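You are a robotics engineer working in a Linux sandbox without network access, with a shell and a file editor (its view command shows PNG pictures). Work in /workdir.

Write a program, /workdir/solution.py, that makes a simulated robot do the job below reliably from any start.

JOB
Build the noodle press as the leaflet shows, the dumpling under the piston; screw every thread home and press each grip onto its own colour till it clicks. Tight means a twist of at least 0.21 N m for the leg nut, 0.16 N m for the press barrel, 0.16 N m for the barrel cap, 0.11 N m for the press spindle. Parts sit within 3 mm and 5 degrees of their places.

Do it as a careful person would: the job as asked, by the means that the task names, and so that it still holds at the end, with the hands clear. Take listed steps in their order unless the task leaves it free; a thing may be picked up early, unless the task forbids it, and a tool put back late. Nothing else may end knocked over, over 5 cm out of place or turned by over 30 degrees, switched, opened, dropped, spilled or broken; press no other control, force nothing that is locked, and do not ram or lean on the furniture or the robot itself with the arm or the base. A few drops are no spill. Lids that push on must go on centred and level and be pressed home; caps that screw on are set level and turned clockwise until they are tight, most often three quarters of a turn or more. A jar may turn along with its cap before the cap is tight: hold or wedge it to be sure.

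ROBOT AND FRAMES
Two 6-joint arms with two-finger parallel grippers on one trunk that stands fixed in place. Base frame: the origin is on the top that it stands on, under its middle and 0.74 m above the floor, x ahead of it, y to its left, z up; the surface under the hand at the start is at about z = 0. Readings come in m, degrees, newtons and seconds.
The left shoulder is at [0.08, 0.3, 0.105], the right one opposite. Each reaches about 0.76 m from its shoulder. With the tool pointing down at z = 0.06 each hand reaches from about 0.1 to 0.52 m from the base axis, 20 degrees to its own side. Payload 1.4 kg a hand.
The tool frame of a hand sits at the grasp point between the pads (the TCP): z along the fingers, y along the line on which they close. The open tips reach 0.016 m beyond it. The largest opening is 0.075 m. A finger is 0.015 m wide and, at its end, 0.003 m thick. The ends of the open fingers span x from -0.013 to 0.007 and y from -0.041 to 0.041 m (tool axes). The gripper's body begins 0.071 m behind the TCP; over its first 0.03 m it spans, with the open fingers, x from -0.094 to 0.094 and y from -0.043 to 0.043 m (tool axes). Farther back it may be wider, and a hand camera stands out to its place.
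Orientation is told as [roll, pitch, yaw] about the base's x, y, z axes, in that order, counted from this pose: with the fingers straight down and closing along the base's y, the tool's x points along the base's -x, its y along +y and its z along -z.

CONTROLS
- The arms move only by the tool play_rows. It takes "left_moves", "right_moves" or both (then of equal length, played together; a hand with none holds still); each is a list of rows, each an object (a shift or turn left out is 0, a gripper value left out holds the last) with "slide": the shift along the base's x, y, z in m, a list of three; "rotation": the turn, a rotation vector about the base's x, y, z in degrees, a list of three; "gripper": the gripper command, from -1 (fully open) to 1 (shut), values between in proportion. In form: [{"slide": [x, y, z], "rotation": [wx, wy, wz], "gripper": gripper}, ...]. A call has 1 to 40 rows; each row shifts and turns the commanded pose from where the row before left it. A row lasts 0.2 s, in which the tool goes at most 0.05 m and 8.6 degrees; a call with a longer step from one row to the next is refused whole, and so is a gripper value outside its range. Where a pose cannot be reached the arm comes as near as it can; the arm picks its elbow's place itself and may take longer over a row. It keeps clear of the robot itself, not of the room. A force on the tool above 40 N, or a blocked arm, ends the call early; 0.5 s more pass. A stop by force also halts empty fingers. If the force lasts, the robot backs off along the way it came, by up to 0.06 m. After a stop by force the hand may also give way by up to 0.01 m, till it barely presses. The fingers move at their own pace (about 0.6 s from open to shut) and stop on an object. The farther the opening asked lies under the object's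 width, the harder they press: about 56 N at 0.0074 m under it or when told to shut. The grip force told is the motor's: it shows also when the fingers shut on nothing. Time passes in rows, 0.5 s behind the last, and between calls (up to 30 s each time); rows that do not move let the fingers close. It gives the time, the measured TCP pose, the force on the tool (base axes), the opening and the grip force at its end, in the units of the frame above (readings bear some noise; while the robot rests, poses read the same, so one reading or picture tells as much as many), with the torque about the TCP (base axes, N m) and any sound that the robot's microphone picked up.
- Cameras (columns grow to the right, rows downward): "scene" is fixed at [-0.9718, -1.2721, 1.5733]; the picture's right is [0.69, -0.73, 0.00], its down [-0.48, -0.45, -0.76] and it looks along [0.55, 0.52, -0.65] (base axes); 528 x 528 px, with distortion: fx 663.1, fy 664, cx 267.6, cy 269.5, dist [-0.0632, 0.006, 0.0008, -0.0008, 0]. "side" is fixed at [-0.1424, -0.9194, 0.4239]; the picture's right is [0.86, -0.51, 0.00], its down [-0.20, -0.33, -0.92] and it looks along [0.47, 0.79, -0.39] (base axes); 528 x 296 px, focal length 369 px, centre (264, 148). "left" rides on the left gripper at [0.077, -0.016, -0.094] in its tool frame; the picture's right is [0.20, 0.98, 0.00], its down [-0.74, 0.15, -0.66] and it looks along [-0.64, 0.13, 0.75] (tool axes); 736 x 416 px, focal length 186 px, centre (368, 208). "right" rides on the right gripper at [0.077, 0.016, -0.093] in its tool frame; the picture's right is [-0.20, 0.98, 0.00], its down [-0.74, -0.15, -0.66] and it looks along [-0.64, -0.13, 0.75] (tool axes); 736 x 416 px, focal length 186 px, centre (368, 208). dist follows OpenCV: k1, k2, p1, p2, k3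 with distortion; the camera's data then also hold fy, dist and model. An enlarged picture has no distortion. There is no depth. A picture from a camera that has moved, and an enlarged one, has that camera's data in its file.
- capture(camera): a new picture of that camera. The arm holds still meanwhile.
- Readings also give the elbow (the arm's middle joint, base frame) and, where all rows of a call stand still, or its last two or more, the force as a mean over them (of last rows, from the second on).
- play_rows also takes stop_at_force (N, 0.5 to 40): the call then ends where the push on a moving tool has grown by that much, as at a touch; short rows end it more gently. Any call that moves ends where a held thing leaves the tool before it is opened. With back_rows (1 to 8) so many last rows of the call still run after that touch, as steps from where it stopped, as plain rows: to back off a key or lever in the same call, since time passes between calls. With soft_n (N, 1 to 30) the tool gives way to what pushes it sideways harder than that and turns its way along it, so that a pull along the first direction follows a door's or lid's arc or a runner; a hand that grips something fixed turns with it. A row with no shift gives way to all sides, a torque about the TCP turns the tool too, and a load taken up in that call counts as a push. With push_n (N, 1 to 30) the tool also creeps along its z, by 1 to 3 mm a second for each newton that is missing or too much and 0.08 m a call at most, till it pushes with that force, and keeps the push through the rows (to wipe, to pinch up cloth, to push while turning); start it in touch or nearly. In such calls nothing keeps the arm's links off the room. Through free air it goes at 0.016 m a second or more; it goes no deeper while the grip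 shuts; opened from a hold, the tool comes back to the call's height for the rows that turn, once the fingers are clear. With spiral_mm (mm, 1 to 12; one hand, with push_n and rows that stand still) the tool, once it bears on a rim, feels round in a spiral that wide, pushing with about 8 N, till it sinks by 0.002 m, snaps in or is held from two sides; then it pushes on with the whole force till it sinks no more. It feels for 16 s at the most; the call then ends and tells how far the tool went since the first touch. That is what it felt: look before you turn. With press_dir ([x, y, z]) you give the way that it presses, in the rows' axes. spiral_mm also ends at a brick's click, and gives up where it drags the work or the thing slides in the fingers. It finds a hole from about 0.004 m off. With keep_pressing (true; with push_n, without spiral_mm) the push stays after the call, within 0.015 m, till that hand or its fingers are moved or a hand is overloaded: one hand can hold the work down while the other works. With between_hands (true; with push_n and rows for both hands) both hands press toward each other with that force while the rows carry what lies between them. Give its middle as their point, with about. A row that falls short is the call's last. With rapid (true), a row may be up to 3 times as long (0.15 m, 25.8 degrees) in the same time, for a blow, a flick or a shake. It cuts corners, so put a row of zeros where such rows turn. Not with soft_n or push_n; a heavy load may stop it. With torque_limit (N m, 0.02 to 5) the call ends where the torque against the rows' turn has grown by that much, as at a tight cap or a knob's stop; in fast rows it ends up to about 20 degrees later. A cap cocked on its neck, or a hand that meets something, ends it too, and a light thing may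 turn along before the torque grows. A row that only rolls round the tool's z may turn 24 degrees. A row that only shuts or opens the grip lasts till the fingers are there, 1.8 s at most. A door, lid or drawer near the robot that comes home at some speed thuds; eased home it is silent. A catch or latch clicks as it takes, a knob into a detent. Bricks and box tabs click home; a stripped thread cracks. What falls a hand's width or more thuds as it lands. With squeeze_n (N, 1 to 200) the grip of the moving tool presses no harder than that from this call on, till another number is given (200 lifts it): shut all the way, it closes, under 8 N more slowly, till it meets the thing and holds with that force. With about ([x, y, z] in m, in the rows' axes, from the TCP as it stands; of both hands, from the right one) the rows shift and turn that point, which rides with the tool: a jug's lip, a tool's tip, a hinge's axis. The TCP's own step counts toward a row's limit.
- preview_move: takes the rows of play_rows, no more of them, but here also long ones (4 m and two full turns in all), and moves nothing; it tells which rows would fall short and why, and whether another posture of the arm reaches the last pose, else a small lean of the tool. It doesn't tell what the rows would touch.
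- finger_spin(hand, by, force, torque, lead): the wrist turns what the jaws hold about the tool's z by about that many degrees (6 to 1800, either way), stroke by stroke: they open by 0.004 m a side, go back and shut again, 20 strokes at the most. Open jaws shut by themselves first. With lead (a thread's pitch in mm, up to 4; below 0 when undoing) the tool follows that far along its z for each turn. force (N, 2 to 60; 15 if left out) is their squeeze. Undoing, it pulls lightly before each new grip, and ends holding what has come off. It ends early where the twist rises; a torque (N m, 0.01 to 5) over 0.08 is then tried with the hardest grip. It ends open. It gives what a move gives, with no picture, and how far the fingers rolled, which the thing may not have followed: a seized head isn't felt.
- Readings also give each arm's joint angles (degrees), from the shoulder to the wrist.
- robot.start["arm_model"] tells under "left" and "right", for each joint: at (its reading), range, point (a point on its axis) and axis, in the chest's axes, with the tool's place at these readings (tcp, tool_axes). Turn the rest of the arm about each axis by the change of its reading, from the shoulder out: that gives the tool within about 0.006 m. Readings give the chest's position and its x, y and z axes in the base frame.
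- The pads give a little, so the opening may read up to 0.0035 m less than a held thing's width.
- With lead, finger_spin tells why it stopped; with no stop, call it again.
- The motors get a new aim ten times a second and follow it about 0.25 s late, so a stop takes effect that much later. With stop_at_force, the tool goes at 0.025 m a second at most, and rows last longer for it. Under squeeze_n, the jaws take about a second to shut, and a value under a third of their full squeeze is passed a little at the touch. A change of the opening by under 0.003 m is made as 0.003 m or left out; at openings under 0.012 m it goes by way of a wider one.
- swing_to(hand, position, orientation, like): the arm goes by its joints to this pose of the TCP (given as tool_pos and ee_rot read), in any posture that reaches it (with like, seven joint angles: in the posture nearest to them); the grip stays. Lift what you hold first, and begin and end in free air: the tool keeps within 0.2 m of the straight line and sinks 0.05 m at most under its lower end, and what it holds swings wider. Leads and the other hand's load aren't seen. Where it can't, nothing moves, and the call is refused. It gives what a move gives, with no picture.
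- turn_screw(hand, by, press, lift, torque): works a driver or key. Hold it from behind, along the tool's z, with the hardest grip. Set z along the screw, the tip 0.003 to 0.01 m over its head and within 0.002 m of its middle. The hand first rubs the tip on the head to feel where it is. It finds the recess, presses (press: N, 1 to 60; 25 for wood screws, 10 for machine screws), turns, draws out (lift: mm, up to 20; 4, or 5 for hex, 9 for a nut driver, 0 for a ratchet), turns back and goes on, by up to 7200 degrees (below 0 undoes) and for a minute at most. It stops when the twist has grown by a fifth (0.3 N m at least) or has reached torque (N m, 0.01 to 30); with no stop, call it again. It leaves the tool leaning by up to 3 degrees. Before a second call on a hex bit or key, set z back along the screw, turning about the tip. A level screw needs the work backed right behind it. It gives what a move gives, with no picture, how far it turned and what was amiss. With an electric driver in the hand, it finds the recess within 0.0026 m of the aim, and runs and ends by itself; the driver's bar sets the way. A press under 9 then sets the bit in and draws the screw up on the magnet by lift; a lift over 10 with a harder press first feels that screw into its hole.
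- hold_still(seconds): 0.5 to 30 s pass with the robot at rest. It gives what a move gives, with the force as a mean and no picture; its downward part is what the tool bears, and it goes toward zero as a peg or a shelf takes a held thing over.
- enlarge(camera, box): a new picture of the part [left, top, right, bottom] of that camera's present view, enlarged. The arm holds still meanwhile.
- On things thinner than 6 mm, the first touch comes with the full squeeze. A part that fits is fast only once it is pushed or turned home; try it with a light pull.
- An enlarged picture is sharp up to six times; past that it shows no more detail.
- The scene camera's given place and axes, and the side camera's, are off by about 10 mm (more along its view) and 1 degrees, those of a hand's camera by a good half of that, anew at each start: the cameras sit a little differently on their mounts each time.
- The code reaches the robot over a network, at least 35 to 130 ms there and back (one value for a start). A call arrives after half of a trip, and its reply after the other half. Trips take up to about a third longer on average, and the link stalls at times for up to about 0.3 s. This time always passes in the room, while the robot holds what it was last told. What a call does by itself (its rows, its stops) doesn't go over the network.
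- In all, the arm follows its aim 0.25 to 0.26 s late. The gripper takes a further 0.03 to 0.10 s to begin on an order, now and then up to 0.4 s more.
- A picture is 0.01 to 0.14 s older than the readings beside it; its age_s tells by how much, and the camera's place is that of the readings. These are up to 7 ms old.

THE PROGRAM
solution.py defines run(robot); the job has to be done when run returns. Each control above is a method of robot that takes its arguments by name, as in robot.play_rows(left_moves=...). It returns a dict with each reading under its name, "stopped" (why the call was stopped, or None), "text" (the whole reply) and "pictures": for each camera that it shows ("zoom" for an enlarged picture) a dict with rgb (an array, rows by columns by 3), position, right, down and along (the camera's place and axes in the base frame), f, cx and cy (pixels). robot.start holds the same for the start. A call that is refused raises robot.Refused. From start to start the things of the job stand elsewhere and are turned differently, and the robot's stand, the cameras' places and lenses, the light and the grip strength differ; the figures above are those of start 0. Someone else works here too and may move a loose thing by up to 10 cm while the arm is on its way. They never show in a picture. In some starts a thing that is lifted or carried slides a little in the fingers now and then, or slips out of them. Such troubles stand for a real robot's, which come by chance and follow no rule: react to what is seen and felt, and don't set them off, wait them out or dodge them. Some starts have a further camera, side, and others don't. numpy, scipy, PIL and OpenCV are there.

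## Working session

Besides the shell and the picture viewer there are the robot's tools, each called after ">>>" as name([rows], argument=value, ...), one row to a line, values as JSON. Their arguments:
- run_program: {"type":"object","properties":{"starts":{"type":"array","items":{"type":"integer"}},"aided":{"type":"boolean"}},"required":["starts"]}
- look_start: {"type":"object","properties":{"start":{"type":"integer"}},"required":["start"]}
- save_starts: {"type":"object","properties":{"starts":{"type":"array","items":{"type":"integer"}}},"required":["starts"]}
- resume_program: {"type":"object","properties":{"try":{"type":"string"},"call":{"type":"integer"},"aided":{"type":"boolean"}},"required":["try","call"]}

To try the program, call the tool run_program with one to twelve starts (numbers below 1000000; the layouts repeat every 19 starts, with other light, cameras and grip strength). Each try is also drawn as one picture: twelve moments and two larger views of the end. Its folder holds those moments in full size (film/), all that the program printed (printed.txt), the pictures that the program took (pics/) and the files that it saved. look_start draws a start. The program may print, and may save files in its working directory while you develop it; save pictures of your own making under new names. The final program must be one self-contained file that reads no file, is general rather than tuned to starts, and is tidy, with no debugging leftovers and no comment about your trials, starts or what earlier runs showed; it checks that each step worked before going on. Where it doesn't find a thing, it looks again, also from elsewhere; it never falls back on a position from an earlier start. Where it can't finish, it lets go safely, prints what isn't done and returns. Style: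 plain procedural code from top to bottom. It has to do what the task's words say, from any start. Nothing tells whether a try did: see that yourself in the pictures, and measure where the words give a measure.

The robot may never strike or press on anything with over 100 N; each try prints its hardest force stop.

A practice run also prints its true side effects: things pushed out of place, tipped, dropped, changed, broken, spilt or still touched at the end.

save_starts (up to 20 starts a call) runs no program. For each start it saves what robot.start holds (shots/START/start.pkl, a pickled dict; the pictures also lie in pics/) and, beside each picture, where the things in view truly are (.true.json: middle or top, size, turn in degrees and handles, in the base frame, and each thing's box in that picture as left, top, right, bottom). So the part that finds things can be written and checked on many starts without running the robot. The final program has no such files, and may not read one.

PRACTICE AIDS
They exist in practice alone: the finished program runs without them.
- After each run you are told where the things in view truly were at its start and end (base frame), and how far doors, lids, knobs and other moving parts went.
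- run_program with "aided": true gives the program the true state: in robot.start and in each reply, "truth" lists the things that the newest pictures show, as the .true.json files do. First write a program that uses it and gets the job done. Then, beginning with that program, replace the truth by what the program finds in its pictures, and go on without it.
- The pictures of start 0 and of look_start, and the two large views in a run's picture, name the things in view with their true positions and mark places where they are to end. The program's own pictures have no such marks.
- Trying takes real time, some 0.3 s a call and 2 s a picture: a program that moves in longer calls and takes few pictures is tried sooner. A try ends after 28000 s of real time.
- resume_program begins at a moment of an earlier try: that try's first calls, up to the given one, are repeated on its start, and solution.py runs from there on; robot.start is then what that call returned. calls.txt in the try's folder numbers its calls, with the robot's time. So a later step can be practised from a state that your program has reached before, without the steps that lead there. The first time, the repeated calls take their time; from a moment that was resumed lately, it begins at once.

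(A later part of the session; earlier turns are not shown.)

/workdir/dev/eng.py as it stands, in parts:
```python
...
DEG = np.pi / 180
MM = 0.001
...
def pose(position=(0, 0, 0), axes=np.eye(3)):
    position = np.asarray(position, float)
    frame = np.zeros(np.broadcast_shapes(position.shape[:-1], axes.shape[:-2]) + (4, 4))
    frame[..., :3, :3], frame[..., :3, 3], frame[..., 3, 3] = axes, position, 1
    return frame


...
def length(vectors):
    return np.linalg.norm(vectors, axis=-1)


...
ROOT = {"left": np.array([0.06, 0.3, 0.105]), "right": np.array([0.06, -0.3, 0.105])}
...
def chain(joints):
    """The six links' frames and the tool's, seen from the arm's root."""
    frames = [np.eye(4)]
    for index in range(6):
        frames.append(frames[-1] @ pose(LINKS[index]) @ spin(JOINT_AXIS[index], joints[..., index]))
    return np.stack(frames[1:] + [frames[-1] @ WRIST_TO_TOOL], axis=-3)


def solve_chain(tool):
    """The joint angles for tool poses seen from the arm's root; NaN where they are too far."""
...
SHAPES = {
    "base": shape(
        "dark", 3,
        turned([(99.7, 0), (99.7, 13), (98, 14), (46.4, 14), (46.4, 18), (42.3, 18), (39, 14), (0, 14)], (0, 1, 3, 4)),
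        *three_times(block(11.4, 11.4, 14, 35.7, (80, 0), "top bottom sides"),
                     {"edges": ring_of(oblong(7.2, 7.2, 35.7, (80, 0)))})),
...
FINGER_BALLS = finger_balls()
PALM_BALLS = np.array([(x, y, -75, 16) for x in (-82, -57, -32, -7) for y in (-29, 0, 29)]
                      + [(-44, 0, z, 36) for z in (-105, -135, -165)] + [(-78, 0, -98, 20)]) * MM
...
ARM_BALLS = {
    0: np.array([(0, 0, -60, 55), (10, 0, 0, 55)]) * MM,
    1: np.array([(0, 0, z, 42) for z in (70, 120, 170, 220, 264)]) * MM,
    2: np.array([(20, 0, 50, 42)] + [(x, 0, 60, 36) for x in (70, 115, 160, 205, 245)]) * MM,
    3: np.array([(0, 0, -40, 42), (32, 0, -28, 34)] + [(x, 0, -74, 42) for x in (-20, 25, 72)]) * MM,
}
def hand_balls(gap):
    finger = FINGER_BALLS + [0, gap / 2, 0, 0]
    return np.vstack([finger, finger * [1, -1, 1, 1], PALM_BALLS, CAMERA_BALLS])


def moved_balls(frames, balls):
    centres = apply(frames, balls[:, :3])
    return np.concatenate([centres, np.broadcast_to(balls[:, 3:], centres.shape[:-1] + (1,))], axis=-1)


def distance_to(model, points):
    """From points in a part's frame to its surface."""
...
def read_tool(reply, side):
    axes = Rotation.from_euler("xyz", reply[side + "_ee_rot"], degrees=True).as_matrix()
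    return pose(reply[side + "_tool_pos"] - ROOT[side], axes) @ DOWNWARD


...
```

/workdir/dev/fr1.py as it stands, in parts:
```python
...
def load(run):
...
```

```bash
cd /workdir && cat dev/harness.py dev/lg.py dev/sh.py dev/pic.py; ls runs/074*/ | head -30
```

```text
import sys, time, pickle, traceback, os
from dbg import *
import eng
H={'n':0,'log':[],'truth':{},'t0':time.time(),'verbose':False,'last':None}
_order=eng.order
def order(control,**kw):
    t=time.time()
    H['n']+=1
    try: r=_order(control,**kw)
    except Trouble as e: print('   [%d] TROUBLE in order: %s'%(H['n'],e)); raise
    H['wait']=H.get('wait',0)+time.time()-t
    if r.get('truth'): H['truth']=r['truth']
    d={k:v for k,v in r.items() if k not in('pictures',)}
    d['pictures']={c:{a:b for a,b in p.items() if a!='rgb'} for c,p in r.get('pictures',{}).items()}
    H['log'].append((H['n'],control,kw,d))
    if 'left_tool_pos' in r: H['last']=r
    extra=[l for l in r.get('text','').split('\n') if l and not l.startswith(('left_','right_','chest','t:','left joints','right joints','truth','stops so far','hardest press'))] if control not in('capture','enlarge','preview_move') else []
    if extra: print('   [%d] %s'%(H['n'],' | '.join(extra)[:200]))
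    return r
eng.order=order
def state(): return dict(belief=belief,parts=list(parts),arms=arms,rig={k:v for k,v in rig.items() if k!='robot'},n=H['n'])
def checkpoint(label):
    pickle.dump(state(),open('ck_%d.pkl'%H['n'],'wb'))
    print('== [%d] %s  sim %.0f real %.0f (waiting %.0f)'%(H['n'],label,H['last']['t'] if H['last'] else 0,time.time()-H['t0'],H.get('wait',0)))
def restore(run,n,robot=None):
    import glob
    s=pickle.load(open(glob.glob(f'/workdir/runs/{run}*/ck_{n}.pkl')[0],'rb'))
    belief.update(s['belief']); parts.clear(); parts.update({k:SHAPES[kind_of(k)] for k in s['parts']})
    for k in SIDES: arms[k].clear(); arms[k].update(s['arms'][k])
    rig.update(s['rig']); rig['robot']=robot; H['n']=s['n']
    rig.setdefault('last seen',{}); rig.setdefault('taken from',{}); rig.setdefault('base astray',False); rig.setdefault('unrest',0); rig.setdefault('done',[]); rig.setdefault('mat',np.zeros((0,3)))
    if robot is not None and 'told' not in arms['left']: note_reading(robot.start); [start_afresh(s) for s in SIDES]
    if robot is not None: note_reading(robot.start); H['last']=robot.start; H['truth']=robot.start.get('truth',[])
    if 'mount 1' not in parts:
        add_part("pole", pose(-ROOT["left"]), FIXED, "left root")
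        for number, side in enumerate(SIDES, 1): add_part(f"mount {number}", raised(-ROOT[side][2]), FIXED, side + " root")
def dump(): pickle.dump(H['log'],open('log.pkl','wb'))
def gauge(tr):
    """world <- truth transform from matched parts"""
    A=[];B=[]
    for n in('base','dish','plate','barrel','cap','spindle','die','piston'):
        if n in parts and n in tr: A.append(tr[n][:2,3]); B.append(where(n)[:2,3])
    A=np.array(A);B=np.array(B)
    k=length(A-B-(A-B)[0])<.04; A=A[k];B=B[k]
    a=A-A.mean(0);b=B-B.mean(0); ang=np.arctan2((a[:,0]*b[:,1]-a[:,1]*b[:,0]).sum(),(a*b).sum()+1e-9)
    return pose([*B.mean(0),0])@spin(2,ang)@pose([*-A.mean(0),0])
def compare(truth):
    tr=truth_poses(truth); G=gauge(tr); print('  gauge',mmdeg(twist_of(G))[[0,1,5]],end=' '); errs=[]
    for n,T in tr.items():
        c=[m for m in parts if kind_of(m)==kind_of(n)]; T=G@T
        if not c: continue
        ax=SHAPES[kind_of(n)]['middle']*[0,0,1]; mid=apply(T,ax); m=min(c,key=lambda m:length(apply(where(m),ax)-mid)); d=(apply(where(m),ax)-mid)/MM
        if length(d)>4: print('OFF',n,d.round(0),end='; ')
        else: errs.append(length(d))
    print('median %.1f'%np.median(errs),'missing:',[n for n in LOOSE_PARTS+('leaflet','spindle') if n not in parts])
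def guard(work):
    def run(robot):
        try: work(robot)
        except Exception: traceback.print_exc(file=sys.stdout)
        finally: checkpoint('end'); dump()
    return run
def save(pic,name,**kw): cv2.imwrite(name+'.png',overlay(pic,**kw)[:,:,::-1])
PICS=[]
_track_all=eng.track_all
def track_all(picture,first=()):
    r=_track_all(picture,first)
    if H.get('show'):
        open('matches.txt','a').write('[%d] '%H['n']+' '.join('%s %.2f'%(k,v) for k,v in r.items() if v is not None)+'\n')
        st=state(); st['belief']=belief|{'cover':belief['cover'].astype(np.float32)}
        pickle.dump((st,{'rgb':cv2.imencode('.jpg',picture['rgb'],[cv2.IMWRITE_JPEG_QUALITY,97])[1],'f':picture['f'],'cx':picture['centre'][0]+.5,'cy':picture['centre'][1]+.5},picture['side']),open('s%04d.pkl'%H['n'],'wb'))
    return r
eng.track_all=track_all
def tell(label,side,name=None,frame=None):
    r=H['last']
    print('[%d] t%.0f %s'%(H['n'],r['t'],label),'F',np.round(r.get(side+'_mean force',r[side+'_wrist_force']),1),'T',np.round(r[side+'_ft_torque'],2),'gap %.1f/%.0fN'%(r[side+'_finger_gap']/MM,r[side+'_finger_force']),'' if name is None else mmdeg(miss_of(name,frame)).round(1))
def truth_of(word):
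    return [(t['centre'],t['yaw'],t['tilt'],t['foot_top_z']) for t in H['truth'] if word in t['name']]

def snapshot(path):
    s,shot,side=pickle.load(open(path,'rb'))
    if shot['rgb'].ndim<3: shot['rgb']=cv2.imdecode(shot['rgb'],1); s['belief']['cover']=s['belief']['cover'].astype(float)+1e-11*np.eye(len(s['belief']['cover']))
    belief.update(s['belief']); parts.clear(); parts.update({k:SHAPES[kind_of(k)] for k in s['parts']})
    for k in SIDES: arms[k].clear(); arms[k].update(s['arms'][k])
    rig.update(s['rig']); return prepare(side,shot)
import pickle,numpy as np,sys,glob
run,a,b=sys.argv[1],int(sys.argv[2]),int(sys.argv[3])
L=pickle.load(open(glob.glob(f'/workdir/runs/{run}*/log.pkl')[0],'rb')); last={}
for n,c,k,d in L:
    side='left' if 'left_moves' in k else 'right'
    if c=='play_rows' and a<=n<=b:
        rows=k[side+'_moves']; p=np.array(d[side+'_tool_pos'])*1000
        print(n,side[0],len(rows),'cmd',np.round(np.sum([r.get('slide',[0,0,0]) for r in rows],axis=0)*1000,1),'rot',np.round(np.sum([r.get('rotation',[0,0,0]) for r in rows],axis=0),1),'got',np.round(p-last.get(side,p),1),'F',d[side+'_wrist_force'],'gap',d[side+'_finger_gap'],d['stopped'] or '',{x:y for x,y in k.items() if 'moves' not in x and y},np.round(d[side+'_joint angles']).astype(int) if len(sys.argv)>4 else '')
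    elif a<=n<=b: print(n,c)
    for s in('left','right'):
        if s+'_tool_pos' in d: last[s]=np.array(d[s+'_tool_pos'])*1000
# usage: sh.py run cols [numbers or a-b ...]  -> pics/a.png overlays drawn from snapshots
from harness import *
import glob
run=sorted(glob.glob('/workdir/runs/%s*'%sys.argv[1]))[-1]; cols=int(sys.argv[2])
fs=sorted(glob.glob(run+'/s[0-9]*.pkl')); sel=[]
for a in sys.argv[3:]:
    lo,hi=(map(int,a.split('-')) if '-' in a else (int(a),int(a)))
    sel+=[f for f in fs if lo<=int(f[-8:-4])<=hi]
ims=[]
for f in sel[:24]:
    i=np.ascontiguousarray(overlay(snapshot(f))[:,:,::-1]); size={1:(736,416),2:(736,416),3:(480,271)}.get(cols,(400,226))
    i=cv2.resize(i,size,interpolation=cv2.INTER_AREA)
    cv2.putText(i,f[-8:-4],(5,20),0,.6,(255,255,255),2); ims.append(i)
h,w=ims[0].shape[:2]; rows=-(-len(ims)//cols)
W=np.zeros((rows*h,cols*w,3),np.uint8)
for k,i in enumerate(ims): W[k//cols*h:k//cols*h+h,k%cols*w:k%cols*w+w]=i
cv2.imwrite('/workdir/pics/a.png',W); print(run,len(ims),'of',len(sel),W.shape)
from harness import *
import glob
def run_dir(run): return sorted(glob.glob('/workdir/runs/%s*'%run))[-1]
_c={}
def shots(run):
    """call number -> (side, shot)"""
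    if run not in _c:
        d=run_dir(run); log=pickle.load(open(d+'/log.pkl','rb'))
        fs=sorted(glob.glob(d+'/pics/*.png'),key=lambda f:int(os.path.basename(f).split('_')[0])); fs=[f for f in fs if not os.path.basename(f).startswith('000')]
        calls=[(n,kw,r) for n,c,kw,r in log if c in('capture','enlarge')]
        assert len(fs)==len(calls),(len(fs),len(calls))
        _c[run]={n:(kw['camera'],list(r['pictures'].values())[0],f) for (n,kw,r),f in zip(calls,fs)}
    return _c[run]
def pic(run,n):
    side,meta,f=shots(run)[n]; return prepare(side,meta|{'rgb':cv2.imread(f)[:,:,::-1].copy()})
calls.txt
ck_104.pkl
ck_187.pkl
ck_326.pkl
ck_500.pkl
ck_506.pkl
film
film.png
log.pkl
matches.txt
pics
printed.txt
s0066.pkl
s0074.pkl
s0079.pkl
s0082.pkl
s0088.pkl
s0091.pkl
s0093.pkl
s0096.pkl
s0098.pkl
s0102.pkl
s0108.pkl
s0109.pkl
s0111.pkl
s0117.pkl
s0119.pkl
s0125.pkl
s0128.pkl
s0129.pkl
```

```bash
cd /workdir && python dev/sh.py 074 3 262-297; python - <<'E'
import pickle,glob,numpy as np
L=pickle.load(open(glob.glob('/workdir/runs/074*/log.pkl')[0],'rb'))
for n,c,k,d in L:
    if n in (277,278,279,302,303): print(n, d['text'][:900].replace('\n',' | ')); print()
E
cat src/p2_shapes.py | sed -n '/^ARM_BALLS\|^FINGER\|def hand_balls/,$p' | head -90
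```

```text
/workdir/runs/074_start6 7 of 7 (813, 1440, 3)
277 t: 378.8 | left_tool_pos: [0.2206, 0.0399, 0.0744] | left_ee_rot: [-3.6, -76.7, -58.5] | left_wrist_force: [-2.6, 5.4, 5.0] | left_ft_torque: [0.3, 0.19, 0.04] | left_finger_gap: 0.0132 | left_finger_force: 57.6 | left_joint angles: [54.2, -29.8, 0.0, 173.3, -40.1, 82.2, -1.0] | left_elbow: [-0.005, 0.39, 0.3341] | right_tool_pos: [0.1736, -0.4913, 0.2388] | right_ee_rot: [1.2, -20.1, -61.2] | right_wrist_force: [0.0, 0.2, 0.5] | right_ft_torque: [-0.03, -0.01, -0.03] | right_finger_gap: 0.012 | right_finger_force: 0.0 | right_joint angles: [-60.1, -13.5, 0.0, 89.5, 83.9, 89.2, 1.0] | right_elbow: [0.039, -0.264, 0.3622] | left joints allow a turn about the tool's z of: [40.0, -60.0] | chest position: [0.0, -0.0002, 0.105] | chest axes: [[1.0, 0.0, 0.0], [0.0, 1.0, 0.0], [0.0, 0.0, 1.0]]

278 t: 380.8 | left_tool_pos: [0.2208, 0.0399, 0.0715] | left_ee_rot: [-3.9, -76.5, -58.2] | left_wrist_force: [-4.9, 9.8, 16.4] | left_ft_torque: [2.83, 1.64, -0.23] | left_finger_gap: 0.0132 | left_finger_force: 57.7 | left_joint angles: [54.1, -28.6, 0.0, 173.7, -41.4, 82.1, -1.0] | left_elbow: [-0.003, 0.386, 0.3369] | right_tool_pos: [0.1736, -0.4914, 0.2388] | right_ee_rot: [1.2, -20.1, -61.3] | right_wrist_force: [0.0, 0.6, -0.8] | right_ft_torque: [0.01, -0.02, 0.0] | right_finger_gap: 0.012 | right_finger_force: 0.0 | right_joint angles: [-60.1, -13.5, 0.0, 89.5, 83.9, 89.1, 1.1] | right_elbow: [0.039, -0.264, 0.3622] | left joints allow a turn about the tool's z of: [30.0, -50.0] | chest position: [0.0, -0.0002, 0.105] | chest axes: [[1.0, 0.0, 0.0001], [0.0, 1.0, 0.0001], [-0.0001, -0.0001, 1.0]] | stops so far: 1 | stopped in row 4 (left hand): the arm was blocked (hand on something outside); the commanded pose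 is now th

279 t: 382.0 | left_tool_pos: [0.2205, 0.0396, 0.0714] | left_ee_rot: [-3.4, -76.5, -58.8] | left_wrist_force: [-6.0, 10.9, 15.3] | left_ft_torque: [2.63, 1.5, -0.18] | left_finger_gap: 0.0132 | left_finger_force: 57.3 | left_joint angles: [54.3, -28.6, 0.0, 173.7, -41.5, 82.3, -1.1] | left_elbow: [-0.002, 0.3861, 0.3369] | right_tool_pos: [0.1736, -0.4914, 0.2388] | right_ee_rot: [1.2, -20.1, -61.3] | right_wrist_force: [-0.2, -0.6, -1.0] | right_ft_torque: [0.0, -0.02, 0.04] | right_finger_gap: 0.012 | right_finger_force: 0.1 | right_joint angles: [-60.1, -13.5, 0.0, 89.5, 83.9, 89.1, 1.1] | right_elbow: [0.039, -0.264, 0.3622] | left joints allow a turn about the tool's z of: [40.0, -60.0] | chest position: [0.0, -0.0002, 0.105] | chest axes: [[1.0, 0.0, 0.0001], [0.0, 1.0, 0.0001], [-0.0001, -0.0001, 1.0]] | stops so far: 2, the hardest at 56 N | stopped in row 4 (left hand): the force on the tool passed its limit at 56 N (the r

302 t: 414.6 | left_tool_pos: [0.2301, 0.041, 0.0987] | left_ee_rot: [-3.3, -14.9, -151.3] | left_wrist_force: [1.2, -1.0, 17.5] | left_ft_torque: [-0.25, -0.04, 0.04] | left_finger_gap: 0.0275 | left_finger_force: 0.1 | left_joint angles: [56.8, 11.7, 0.0, 96.4, 76.5, 75.4, -95.5] | left_elbow: [0.1, 0.2379, 0.364] | right_tool_pos: [0.1736, -0.4914, 0.2388] | right_ee_rot: [1.2, -20.1, -61.3] | right_wrist_force: [0.9, -0.4, 0.2] | right_ft_torque: [0.0, -0.02, 0.02] | right_finger_gap: 0.012 | right_finger_force: 0.0 | right_joint angles: [-60.1, -13.5, 0.0, 89.5, 83.9, 89.1, 1.1] | right_elbow: [0.039, -0.264, 0.3622] | left joints allow a turn about the tool's z of: [20.0, -220.0] | chest position: [0.0, -0.0002, 0.105] | chest axes: [[1.0, 0.0, 0.0001], [0.0, 1.0, 0.0], [-0.0001, 0.0, 1.0]] | stops so far: 9, the hardest at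 70 N | stopped in row 4 (left hand): the force on the tool passed its limit at 48 N (the readings are fr

303 t: 415.9 | left_tool_pos: [0.2304, 0.0411, 0.0992] | left_ee_rot: [-3.4, -14.8, -151.3] | left_wrist_force: [-0.2, 1.7, 16.9] | left_ft_torque: [-0.3, -0.07, 0.0] | left_finger_gap: 0.0275 | left_finger_force: 0.1 | left_joint angles: [56.8, 11.8, 0.0, 96.2, 76.7, 75.6, -95.5] | left_elbow: [0.1012, 0.238, 0.3629] | right_tool_pos: [0.1736, -0.4914, 0.2388] | right_ee_rot: [1.2, -20.1, -61.3] | right_wrist_force: [-0.3, 0.6, -0.2] | right_ft_torque: [-0.01, 0.0, -0.02] | right_finger_gap: 0.012 | right_finger_force: 0.1 | right_joint angles: [-60.1, -13.5, 0.0, 89.5, 83.9, 89.1, 1.1] | right_elbow: [0.039, -0.264, 0.3622] | left joints allow a turn about the tool's z of: [20.0, -220.0] | chest position: [0.0, -0.0002, 0.105] | chest axes: [[1.0, 0.0, 0.0001], [0.0, 1.0, 0.0], [-0.0001, 0.0, 1.0]] | stops so far: 10, the hardest at 70 N | stopped in row 4 (left hand): the force on the tool passed its limit at 51 N (the readings a

FINGER = faces_of(np.array(
    [(x, y, z) for x, z, thick in ((7.5, 16, 3), (-7, 16, 3), (-62, -40, 18), (-62, -60, 24), (7.5, -60, 24))
     for y in (0, thick)]) * MM)


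def finger_balls():
    """Balls (x, y, z, radius) that fill the finger on the tool's +y side when the hand is shut."""
    balls = []
    for z, radius in ((14, 2), (9, 2.3), (3, 3), (-5, 4), (-15, 5.5), (-28, 8), (-44, 11)):
        back = z - 21 + 1.3 * radius
        balls += [(x, radius, z, radius) for x in np.linspace(7 - radius, back, 3 + int((7 - back) / (3 * radius)))]
    return np.array(balls + [(x, 12, -58, 13) for x in (-4, -30, -56, -82)]) * MM


FINGER_BALLS = finger_balls()
PALM_BALLS = np.array([(x, y, -75, 16) for x in (-82, -57, -32, -7) for y in (-29, 0, 29)]
                      + [(-44, 0, z, 36) for z in (-105, -135, -165)] + [(-78, 0, -98, 20)]) * MM
CAMERA_BALLS = np.array([(10, 0, -118, 16), (45, 0, -115, 16), (85, -16, -108, 20), (85, 16, -108, 20)]) * MM
ARM_BALLS = {
    0: np.array([(0, 0, -60, 55), (10, 0, 0, 55)]) * MM,
    1: np.array([(0, 0, z, 42) for z in (70, 120, 170, 220, 264)]) * MM,
    2: np.array([(20, 0, 50, 42)] + [(x, 0, 60, 36) for x in (70, 115, 160, 205, 245)]) * MM,
    3: np.array([(0, 0, -40, 42), (32, 0, -28, 34)] + [(x, 0, -74, 42) for x in (-20, 25, 72)]) * MM,
}


def hand_balls(gap):
    finger = FINGER_BALLS + [0, gap / 2, 0, 0]
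    return np.vstack([finger, finger * [1, -1, 1, 1], PALM_BALLS, CAMERA_BALLS])


def moved_balls(frames, balls):
    centres = apply(frames, balls[:, :3])
    return np.concatenate([centres, np.broadcast_to(balls[:, 3:], centres.shape[:-1] + (1,))], axis=-1)


def distance_to(model, points):
    """From points in a part's frame to its surface."""
    nearest = np.full(len(points), 9.0)
    for faces in model["solids"]:
        nearest = np.minimum(nearest, (points @ faces[:, :3].T + faces[:, 3]).max(axis=1))
    for x, y, r0, z0, r1, z1 in model["skins"]:
        r, z = np.hypot(points[:, 0] - x, points[:, 1] - y) - r0, points[:, 2] - z0
        share = np.clip((r * (r1 - r0) + z * (z1 - z0)) / ((r1 - r0) ** 2 + (z1 - z0) ** 2), 0, 1)
        nearest = np.minimum(nearest, np.hypot(r - share * (r1 - r0), z - share * (z1 - z0)))
    return nearest


def behind_solid(faces, eye, rays, ends, swell=-0.2 * MM):
    slopes = rays @ faces[:, :3].T + 1e-12
    crossings = (swell - faces[:, 3] - faces[:, :3] @ eye) / slopes
    entry = np.where(slopes < 0, crossings, 0).max(axis=1)
    return entry < np.minimum(np.where(slopes > 0, crossings, 9).min(axis=1), ends)


def behind_part(model, eye, points):
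    """Which points a part hides from the eye, all in the part's frame."""
    rays = points - eye
    ends = 1 - 1.2 * MM / length(rays)
    hidden = np.zeros(len(points), bool)
    for faces in model["solids"]:
        hidden |= behind_solid(faces, eye, rays, ends)
    with np.errstate(all="ignore"):
        for x, y, r0, z0, r1, z1 in model["skins"]:
            start = eye - [x, y, 0]
            if z0 == z1:
                share = (z0 - start[2]) / rays[:, 2]
                r = length(start[:2] + share[:, None] * rays[:, :2])
                hidden |= (share > 0) & (share < ends) & (r >= min(r0, r1)) & (r < max(r0, r1) - 0.2 * MM)
                continue
            slope = (r1 - r0) / (z1 - z0)
            r = r0 - 0.2 * MM + slope * (start[2] - z0)
            a = rays[:, 0] ** 2 + rays[:, 1] ** 2 - (slope * rays[:, 2]) ** 2
            b = rays[:, :2] @ start[:2] - r * slope * rays[:, 2]
            root = np.sqrt(b * b - a * (start[:2] @ start[:2] - r * r))
            for share in ((-b - root) / a, (-b + root) / a):
                z = start[2] + share * rays[:, 2]
                hidden |= (share > 0) & (share < ends) & (z > min(z0, z1)) & (z < max(z0, z1))
    return hidden


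def behind_balls(balls, eye, points):
    rays, offsets = points - eye, balls[:, :3] - eye
    along = rays @ offsets.T / length(rays)[:, None]
    across = length(offsets) ** 2 - along**2
    return ((along > 0) & (along < length(rays)[:, None]) & (across < balls[:, 3] ** 2)).any(axis=1)


def outline(model, eye):
    """The edge samples of a part as seen from the eye, and the number of the edge that each lies on."""
```

View /workdir/pics/a.png

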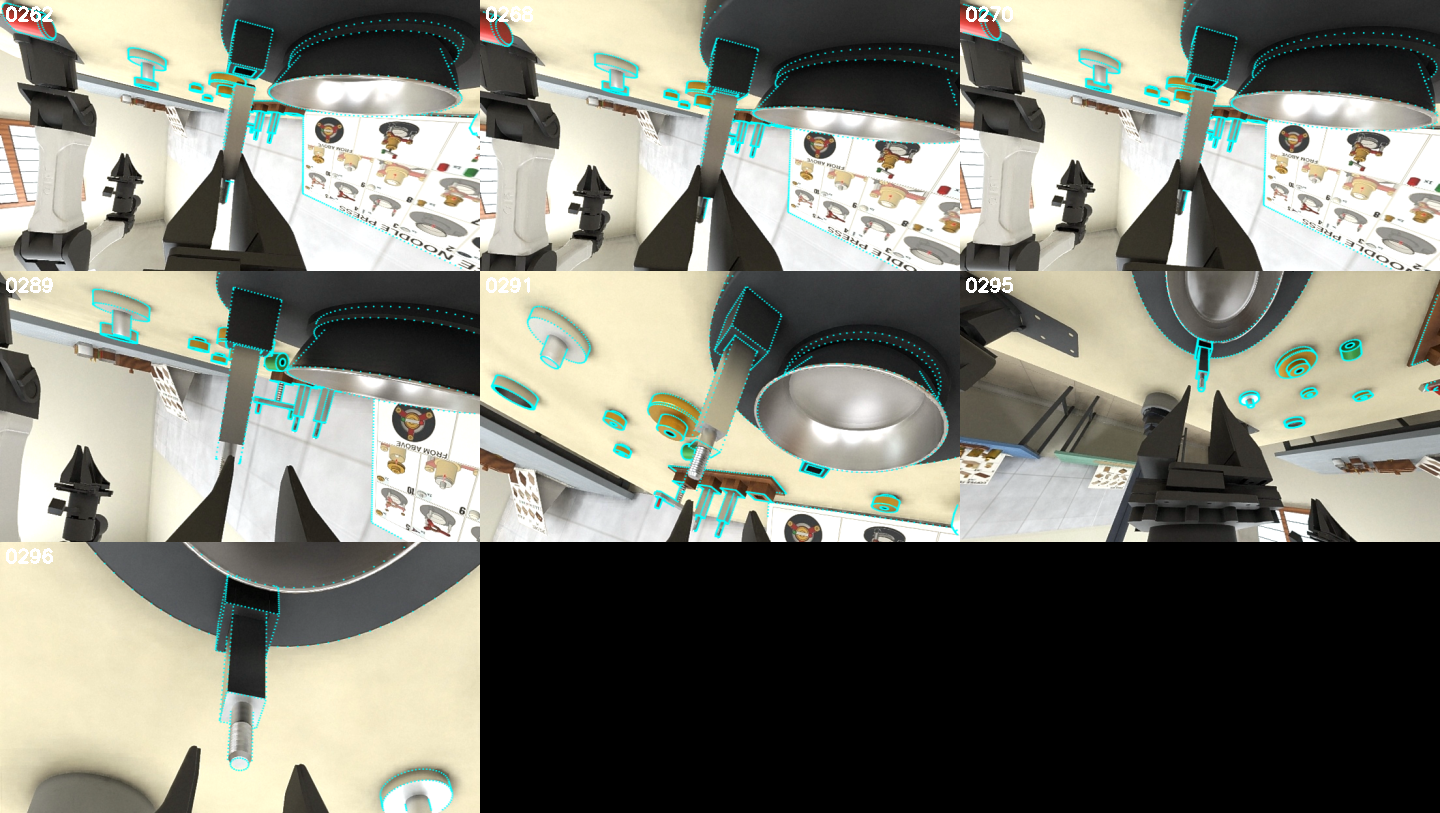

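```bash
cd /workdir && ls runs/074*/film; cat runs/074*/calls.txt | sed -n 275,282p | cut -c1-200
```

```text
00_0s.png
01_27s.png
02_67s.png
03_95s.png
04_118s.png
05_167s.png
06_210s.png
07_296s.png
08_370s.png
09_458s.png
10_637s.png
11_671s.png
275 375.8 s play_rows
276 377.4 s play_rows
277 378.8 s play_rows
278 380.8 s play_rows
279 382.0 s play_rows
280 383.8 s play_rows
281 385.5 s play_rows
282 387.5 s play_rows
```

```bash
cd /workdir && python - <<'E'
import pickle,glob,numpy as np
L=pickle.load(open(glob.glob('/workdir/runs/074*/log.pkl')[0],'rb'))
for n,c,k,d in L:
    if 393<=n<=418 or 440<=n<=460 or n>=492:
        side='left' if 'left_moves' in k else 'right'
        if c=='preview_move': print(n,'P',side[0],len(k[side+'_moves']),d['text'][:150].replace('\n',' | '))
        elif c=='play_rows': print(n,side[0],len(k[side+'_moves']),d[side+'_tool_pos'],d[side+'_ee_rot'],np.round(d[side+'_joint angles']).astype(int),d[side+'_finger_gap'],(d['stopped'] or '')[:60])
        else: print(n,c)
E
```

```text
393 l 4 [0.1788, 0.2588, 0.0203] [1.5, -26.9, 29.4] [ 35 -41   0 155  55 115  62] 0.0135 
394 l 3 [0.1786, 0.2585, 0.0193] [1.8, -26.8, 28.9] [ 35 -41   0 155  55 115  62] 0.0135 
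395 l 1 [0.1785, 0.2582, 0.0183] [2.0, -26.7, 29.0] [ 35 -40   0 155  55 115  62] 0.0255 
396 l 4 [0.1748, 0.2551, 0.0259] [1.8, -26.8, 29.0] [ 38 -41   0 153  58 115  65] 0.0255 
397 l 6 [0.1931, 0.2426, 0.0635] [4.8, -22.7, 26.8] [ 34 -31   0 140  64 112  60] 0.0255 
398 enlarge
399 l 1 [0.1925, 0.2423, 0.0633] [4.9, -22.6, 26.6] [ 34 -31   0 140  64 112  60] 0.0325 
400 P l 9 every row is in reach
401 P l 9 every row is in reach
402 P l 9 every row is in reach
403 l 1 [0.1926, 0.2424, 0.0633] [4.9, -22.5, 26.8] [ 34 -31   0 140  64 112  60] 0.0285 
404 P l 12 every row is in reach
405 l 10 [0.2303, 0.2721, 0.0355] [-0.7, 31.4, 26.4] [ -6  19   0 117  73  79  18] 0.0285 
406 capture
407 enlarge
408 l 1 [0.2303, 0.2715, 0.0363] [-0.8, 31.7, 26.3] [ -6  19   0 117  74  79  18] 0.0405 
409 l 4 [0.2505, 0.2802, 0.0668] [-0.9, 30.7, 26.3] [ -7  19   0 108  81  79  17] 0.0405 
410 l 1 [0.2506, 0.2802, 0.0671] [-0.8, 31.0, 26.3] [ -7  20   0 108  82  79  17] 0.0325 
411 P l 9 every row is in reach
412 P l 9 every row is in reach
413 P l 9 every row is in reach
414 P l 9 every row is in reach
415 P l 9 every row is in reach
416 P l 9 every row is in reach
417 P l 9 every row is in reach
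418 P l 9 every row is in reach
440 l 10 [0.26, 0.3813, 0.1011] [-27.5, -21.9, 40.7] [-43 -24   0 133  50  62  -2] 0.0132 
441 l 10 [0.2143, 0.5013, 0.0848] [-0.9, -57.9, 30.0] [-70 -40   0 155  15  56 -25] 0.0132 
442 enlarge
443 l 4 [0.216, 0.5053, 0.0702] [-1.1, -58.3, 30.3] [-71 -38   0 158   9  56 -24] 0.0132 
444 l 4 [0.2174, 0.5066, 0.067] [-0.8, -58.5, 29.9] [-70 -37   0 159   7  56 -24] 0.0132 
445 l 3 [0.2184, 0.5076, 0.0667] [-0.6, -58.7, 29.6] [-70 -37   0 159   7  56 -24] 0.0132 
446 l 1 [0.2181, 0.5086, 0.0658] [-0.1, -59.0, 29.3] [-70 -36   0 159   6  56 -24] 0.0253 
447 l 4 [0.1998, 0.4998, 0.0829] [0.8, -60.0, 28.8] [-76 -44   0 158  16  51 -28] 0.0253 
448 l 7 [0.1906, 0.5034, 0.079] [2.0, -58.5, 24.3] [-81 -39   0 155  20  46 -37] 0.0253 
449 enlarge
450 l 1 [0.1906, 0.5019, 0.0787] [1.6, -58.5, 24.2] [-81 -39   0 155  21  46 -37] 0.0283 
451 l 13 [0.2138, 0.5584, 0.1345] [-14.4, -20.3, 107.9] [-63  -9   0 112  52  94  42] 0.0283 
452 l 5 [0.2803, 0.5379, 0.1901] [-17.0, -24.4, 99.2] [-49  -7   0  99  59  97  44] 0.0283 
453 l 7 [0.2609, 0.5327, 0.1153] [6.3, -14.0, 116.3] [-48  12   0  93  76 105  69] 0.0283 
454 l 1 [0.2606, 0.5324, 0.1153] [6.4, -14.0, 116.4] [-48  12   0  93  76 105  69] 0.0283 
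455 l 7 [0.3074, 0.5592, 0.1365] [-5.5, -10.3, 90.2] [-50  16   0  83  70  92  40] 0.0283 
456 l 4 [0.2697, 0.5312, 0.1535] [-1.6, -13.0, 90.8] [-49   6   0  90  72  97  41] 0.0283 
457 l 11 [0.2243, 0.5248, 0.1024] [0.8, -27.8, 27.1] [-57 -13   0 122  46  77 -27] 0.0283 
458 l 1 [0.2246, 0.5251, 0.1025] [0.9, -27.9, 27.0] [-57 -13   0 122  46  77 -27] 0.0403 
459 l 5 [0.2149, 0.5255, 0.1213] [-0.3, -25.7, 27.5] [-59 -12   0 117  53  76 -29] 0.0403 
460 l 7 [0.2056, 0.5338, 0.1579] [-12.5, -13.0, 33.9] [-64   4   0  92  78  73 -31] 0.0403 
492 l 4 [0.2008, 0.5461, 0.0633] [0.7, -67.9, 43.7] [-74 -35   0 168 -18  63 -12] 0.0132 
493 l 4 [0.2021, 0.5485, 0.0632] [1.7, -68.6, 42.6] [-74 -34   0 168 -20  63 -12] 0.0132 
494 l 1 [0.2031, 0.5475, 0.0627] [1.8, -68.7, 42.3] [-74 -34   0 169 -20  63 -12] 0.0253 
495 l 4 [0.1782, 0.5255, 0.0822] [4.8, -70.0, 39.7] [-82 -51   0 169  -3  56 -16] 0.0253 
496 l 7 [0.1728, 0.5244, 0.0866] [1.3, -65.4, 40.3] [-84 -47   0 162   7  52 -21] 0.0253 
497 enlarge
498 l 1 [0.1725, 0.5235, 0.0868] [1.0, -65.0, 40.4] [-84 -47   0 162   8  52 -22] 0.0283 
499 l 14 [0.2065, 0.565, 0.134] [-12.7, -13.7, 114.7] [-66  -4   0 107  58  92  46] 0.0283 
500 l 7 [0.1968, 0.5608, 0.1199] [8.3, 0.9, 132.5] [-68  16   0  88  84  93  64] 0.0283 
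501 l 1 [0.1965, 0.5606, 0.12] [8.3, 1.0, 132.7] [-68  16   0  88  84  93  64] 0.0403 
502 l 4 [0.1879, 0.5644, 0.1196] [12.6, -4.0, 129.8] [-67  18   0  86  86  99  64] 0.0403 
503 l 6 [0.1863, 0.5887, 0.1817] [3.3, -17.5, 106.8] [-64   8   0  82  79 104  42] 0.0403 
504 l 9 [0.1644, 0.484, 0.2336] [5.9, -25.0, 57.7] [-56 -21   0  97  79  97   2] 0.0403 
505 l 4 [0.1693, 0.4821, 0.2343] [3.7, -23.0, 59.3] [-56 -18   0  95  81  95   3] 0.0403 
506 l 3 [0.1697, 0.4815, 0.2347] [3.2, -22.7, 59.2] [-56 -18   0  94  82  94   3] 0.0403 
```

```bash
cd /workdir && cat dev/guardfit.py | head -70; sed -n '/^def park/,/^def [a-z_]*(/p' src/p6_finding.py; sed -n '/^def viewpoints/,/^def [a-z_]*(/p' src/p6_finding.py; grep -n "def arm_balls" -A12 src/*.py
```

```text
import sys; sys.path.insert(0,'/workdir/dev')
from steps import *
import re
out,ql=pickle.load(open('/workdir/runs/031_start0/prev.pkl','rb'))
Bd=[];Free=[]
for gap,pole,qs,text in out:
    if 'every' in text: Free.append((gap,pole,qs[-1])); continue
    k=int(re.search(r'\(row (\d+)',text).group(1))-1
    if k>3: Bd.append((gap,pole,(qs[k]+qs[k-1])/2))
def dists(gap,q):
    fr=pose(ROOT['right'])@chain(q); hb0=hand_balls(gap); hb=moved_balls(fr[6],hb0); res={}
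    nf=2*len(FINGER_BALLS); groups={'fing':slice(0,nf),'palm':slice(nf,nf+len(PALM_BALLS)),'cam':slice(nf+len(PALM_BALLS),None)}
    for g,s in groups.items():
        for link in (0,1):
            b=moved_balls(fr[link],ARM_BALLS[link]); res[g+str(link)]=(length(hb[s,None,:3]-b[:,:3])-hb[s,3:]-b[:,3]).min()
        res[g+'P']=(distance_to(SHAPES['pole'],hb[s,:3])-hb[s,3]).min()
    ab=np.vstack([moved_balls(fr[l],ARM_BALLS[l]) for l in (2,3)]); res['armP']=(distance_to(SHAPES['pole'],ab[:,:3])-ab[:,3]).min()
    return res
if __name__=='__main__':
    import collections
    for nm,S in (('boundary',Bd),('free',Free)):
        D=collections.defaultdict(list)
        for gap,pole,q in S:
            r=dists(gap,q); k=min(r,key=r.get); D[k,gap].append(r[k]/MM)
        print(nm)
        for k in sorted(D): print('  ',k,len(D[k]),np.percentile(D[k],[0,10,50,90,100]).round(0))
def park(side):
    """Swings an arm out of the other's way."""
    home = posture(side, -60, 0.22, 0.24, 22, 0)
    return length(arms[side]["joints"] - home) < 6 * DEG or travel(side, home)


def viewpoints(side, target, distances, elevations=(35, 85)):
def viewpoints(side, target, distances, elevations=(35, 85)):
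    """Joint readings, with room around the arm, at which its camera sees the target clear of its fingers."""
    def some(low, high):
        return chance.uniform(low, high, 5000)

    eyes = pose(target) @ spin(2, some(-np.pi, np.pi)) @ spin(1, (90 - some(*elevations)) * DEG) @ raised(some(*distances))
    cameras = eyes @ DOWNWARD @ spin(2, some(-np.pi, np.pi)) @ spin(0, -some(14, 28) * DEG) @ spin(1, some(-20, 20) * DEG)
    joints = joints_for(side, cameras @ inverse(belief["value"][side + " camera"]))
    joints = joints[joint_room(joints) > 4 * DEG][:300]
    return joints[room_at(side, joints) > TRAVEL_ROOM + 0.007]


def glimpse_base(side):
src/p3_belief.py:175:def arm_balls(side, joints, gap, links=(0, 1, 2, 3)):
src/p3_belief.py-176-    frames = true_chain(side, joints)
src/p3_belief.py-177-    balls = [moved_balls(frames[..., 6, :, :], hand_balls(gap))]
src/p3_belief.py-178-    return np.concatenate(balls + [moved_balls(frames[..., link, :, :], ARM_BALLS[link]) for link in links], axis=-2)
```

```bash
cd /workdir/dev && cat > gd2.py <<'E'
from harness import *
import glob,re
def dists(side,gap,q):
    fr=pose(ROOT[side])@chain(q); hb=moved_balls(fr[6],hand_balls(gap)); res={}
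    nf=2*len(FINGER_BALLS); groups={'fing':hb[:nf],'palm':hb[nf:nf+len(PALM_BALLS)],'cam':hb[nf+len(PALM_BALLS):],'wr':moved_balls(fr[3],ARM_BALLS[3])}
    for g,h in groups.items():
        for link in (0,1):
            b=moved_balls(fr[link],ARM_BALLS[link]); res[g+str(link)]=(length(h[:,None,:3]-b[:,:3])-h[:,3:]-b[:,3]).min()
        res[g+'P']=(distance_to(SHAPES['pole'],h[:,:3])-h[:,3]).min()
    return {k:round(v/MM) for k,v in sorted(res.items(),key=lambda kv:kv[1])[:4]}
if __name__=='__main__':
  for f in sorted(glob.glob('/workdir/runs/0[4-7]*/log.pkl')):
    try: L=pickle.load(open(f,'rb'))
    except Exception: continue
    for n,c,k,d in L:
        if c=='play_rows' and 'out of reach' in d['text']:
            side='left' if 'left_moves' in k else 'right'; q=solve_chain(read_tool(d,side))
            print(f[14:17],n,side[0],(q/DEG).round().astype(int),dists(side,d[side+'_finger_gap'],q),re.search(r'\(row \d+: (.*?)\)',d['text']).group(1)[:70],[x for x in d if x not in ('text','truth') and not x.startswith(('left_','right_','chest'))] if n==447 else '')
E
python gd2.py
```

```text
050 226 l [ 79 -54  71 -75 -45 -22] {'cam0': 32, 'wr0': 33, 'palm0': 58, 'wr1': 66} the arm would meet the robot's body; short by 0.003 m and 3.0 degrees 
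050 228 l [ 79 -54  71 -75 -45 -22] {'cam0': 32, 'wr0': 33, 'palm0': 58, 'wr1': 66} the arm would meet the robot's body; short by 0.003 m and 1.0 degrees 
050 229 l [ 79 -54  71 -75 -45 -22] {'cam0': 32, 'wr0': 33, 'palm0': 58, 'wr1': 66} the arm would meet the robot's body; short by 0.003 m and 1.0 degrees 
050 230 l [ 79 -54  71 -75 -45 -22] {'cam0': 33, 'wr0': 33, 'palm0': 58, 'wr1': 66} the arm would meet the robot's body; short by 0.003 m and 1.0 degrees 
050 234 l [ 79 -54  71 -75 -45 -22] {'cam0': 32, 'wr0': 33, 'palm0': 58, 'wr1': 66} the arm would meet the robot's body; short by 0.01 m and 0.0 degrees 
059 224 l [-12  16 -36  -2   3   8] {'cam1': 82, 'wr1': 145, 'palm1': 171, 'fing1': 190} joint 4 at its end (1 is at the shoulder 
061 300 r [  8 -38  59 -44  35  43] {'cam0': 0, 'wr0': 53, 'palm0': 56, 'cam1': 65} the arm would meet the robot's body; short by 0.007 m and 4.0 degrees 
061 313 r [ 16 -34  56 -46  27  35] {'cam0': 1, 'cam1': 58, 'wr0': 68, 'palm0': 70} the arm would meet the robot's body; short by 0.004 m and 2.0 degrees 
063 260 l [ 93 -40  69 -81 -54  -8] {'cam0': 30, 'wr0': 51, 'wr1': 76, 'palm0': 76} the arm would meet the robot's body; short by 0.016 m and 5.0 degrees 
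065 1276 r [  51  -73   84 -103    3    0] {'wr0': 5, 'palm0': 33, 'wr1': 43, 'cam0': 67} joint 3 at its end (1 is at the shoulder 
065 1282 r [ 41 -60  71 -68  17   9] {'cam0': 8, 'wr0': 25, 'palm0': 51, 'wr1': 62} the arm would meet the robot's body; short by 0.008 m and 2.0 degrees 
065 1295 r [ 41 -60  71 -68  17   9] {'cam0': 6, 'wr0': 25, 'palm0': 51, 'wr1': 61} the arm would meet the robot's body; short by 0.009 m and 2.0 degrees 
065 1296 r [ 41 -59  71 -68  17   9] {'cam0': 6, 'wr0': 25, 'palm0': 51, 'wr1': 61} the arm would meet the robot's body; short by 0.009 m and 3.0 degrees 
065 1297 r [ 40 -60  71 -68  17  10] {'cam0': 6, 'wr0': 25, 'palm0': 51, 'wr1': 61} the arm would meet the robot's body; short by 0.014 m and 1.0 degrees 
065 1298 r [ 40 -60  71 -68  17  10] {'cam0': 6, 'wr0': 25, 'palm0': 51, 'wr1': 61} the arm would meet the robot's body; short by 0.007 m and 6.0 degrees 
065 1385 r [  49  -72   84 -105    5    0] {'wr0': 6, 'palm0': 34, 'wr1': 43, 'cam0': 69} joint 3 at its end (1 is at the shoulder 
065 1391 r [ 42 -69  75 -77  15   1] {'wr0': 18, 'cam0': 27, 'palm0': 44, 'wr1': 56} the arm would meet the robot's body; short by 0.019 m and 4.0 degrees 
065 1393 r [ 42 -69  75 -76  15   1] {'wr0': 18, 'cam0': 26, 'palm0': 43, 'wr1': 56} the arm would meet the robot's body; short by 0.011 m and 3.0 degrees 
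065 1453 r [  31  -53   84 -110   38   14] {'wr0': 12, 'palm0': 42, 'wr1': 45, 'cam0': 78} joint 3 at its end (1 is at the shoulder 
065 1459 r [ 30 -55  75 -87  37  14] {'wr0': 33, 'cam0': 49, 'palm0': 58, 'wr1': 62} the arm would meet the robot's body; short by 0.012 m and 3.0 degrees 
065 1461 r [  0 -42  69 -67  51  17] {'cam0': 6, 'wr0': 33, 'palm0': 59, 'wr1': 64} the arm would meet the robot's body; short by 0.007 m and 3.0 degrees 
065 1465 r [ 44  43 -30 -18  35 117] {'wr1': 166, 'palm1': 191, 'fing1': 230, 'cam1': 261} joint 6 at its end (1 is at the shoulder 
065 1467 r [ 56  66 -48 -88   2 -19] {'wr1': 207, 'palm1': 247, 'cam1': 308, 'wrP': 323} the arm is stretched; short by 0.007 m and 1.0 degrees 
065 1548 r [ 51 -74  85 -88   6  -1] {'wr0': -9, 'palm0': 14, 'wr1': 34, 'cam0': 43} joint 3 at its end (1 is at the shoulder 
074 396 l [-38 -41  63 -32  25  65] {'palm0': 5, 'cam0': 16, 'fing0': 17, 'wr0': 20} the arm would meet the robot's body; short by 0.02 m and 0.0 degrees 
074 447 l [ 76 -44  67 -74 -39 -28] {'cam0': 45, 'wr0': 50, 'palm0': 75, 'wr1': 77} the arm would meet the robot's body; short by 0.01 m and 0.0 degrees ['stopped', 't', 'left hand out of reach, approached as far as the arm can', "left joints allow a turn about the tool's z of", 'stops so far', 'pictures']
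074 448 l [ 81 -39  65 -70 -44 -37] {'cam0': 53, 'wr0': 55, 'wr1': 80, 'palm0': 81} the arm would meet the robot's body; short by 0.012 m and 3.0 degrees 
074 496 l [ 84 -47  72 -83 -38 -21] {'wr0': 40, 'cam0': 52, 'palm0': 65, 'wr1': 68} the arm would meet the robot's body; short by 0.005 m and 3.0 degrees 
```

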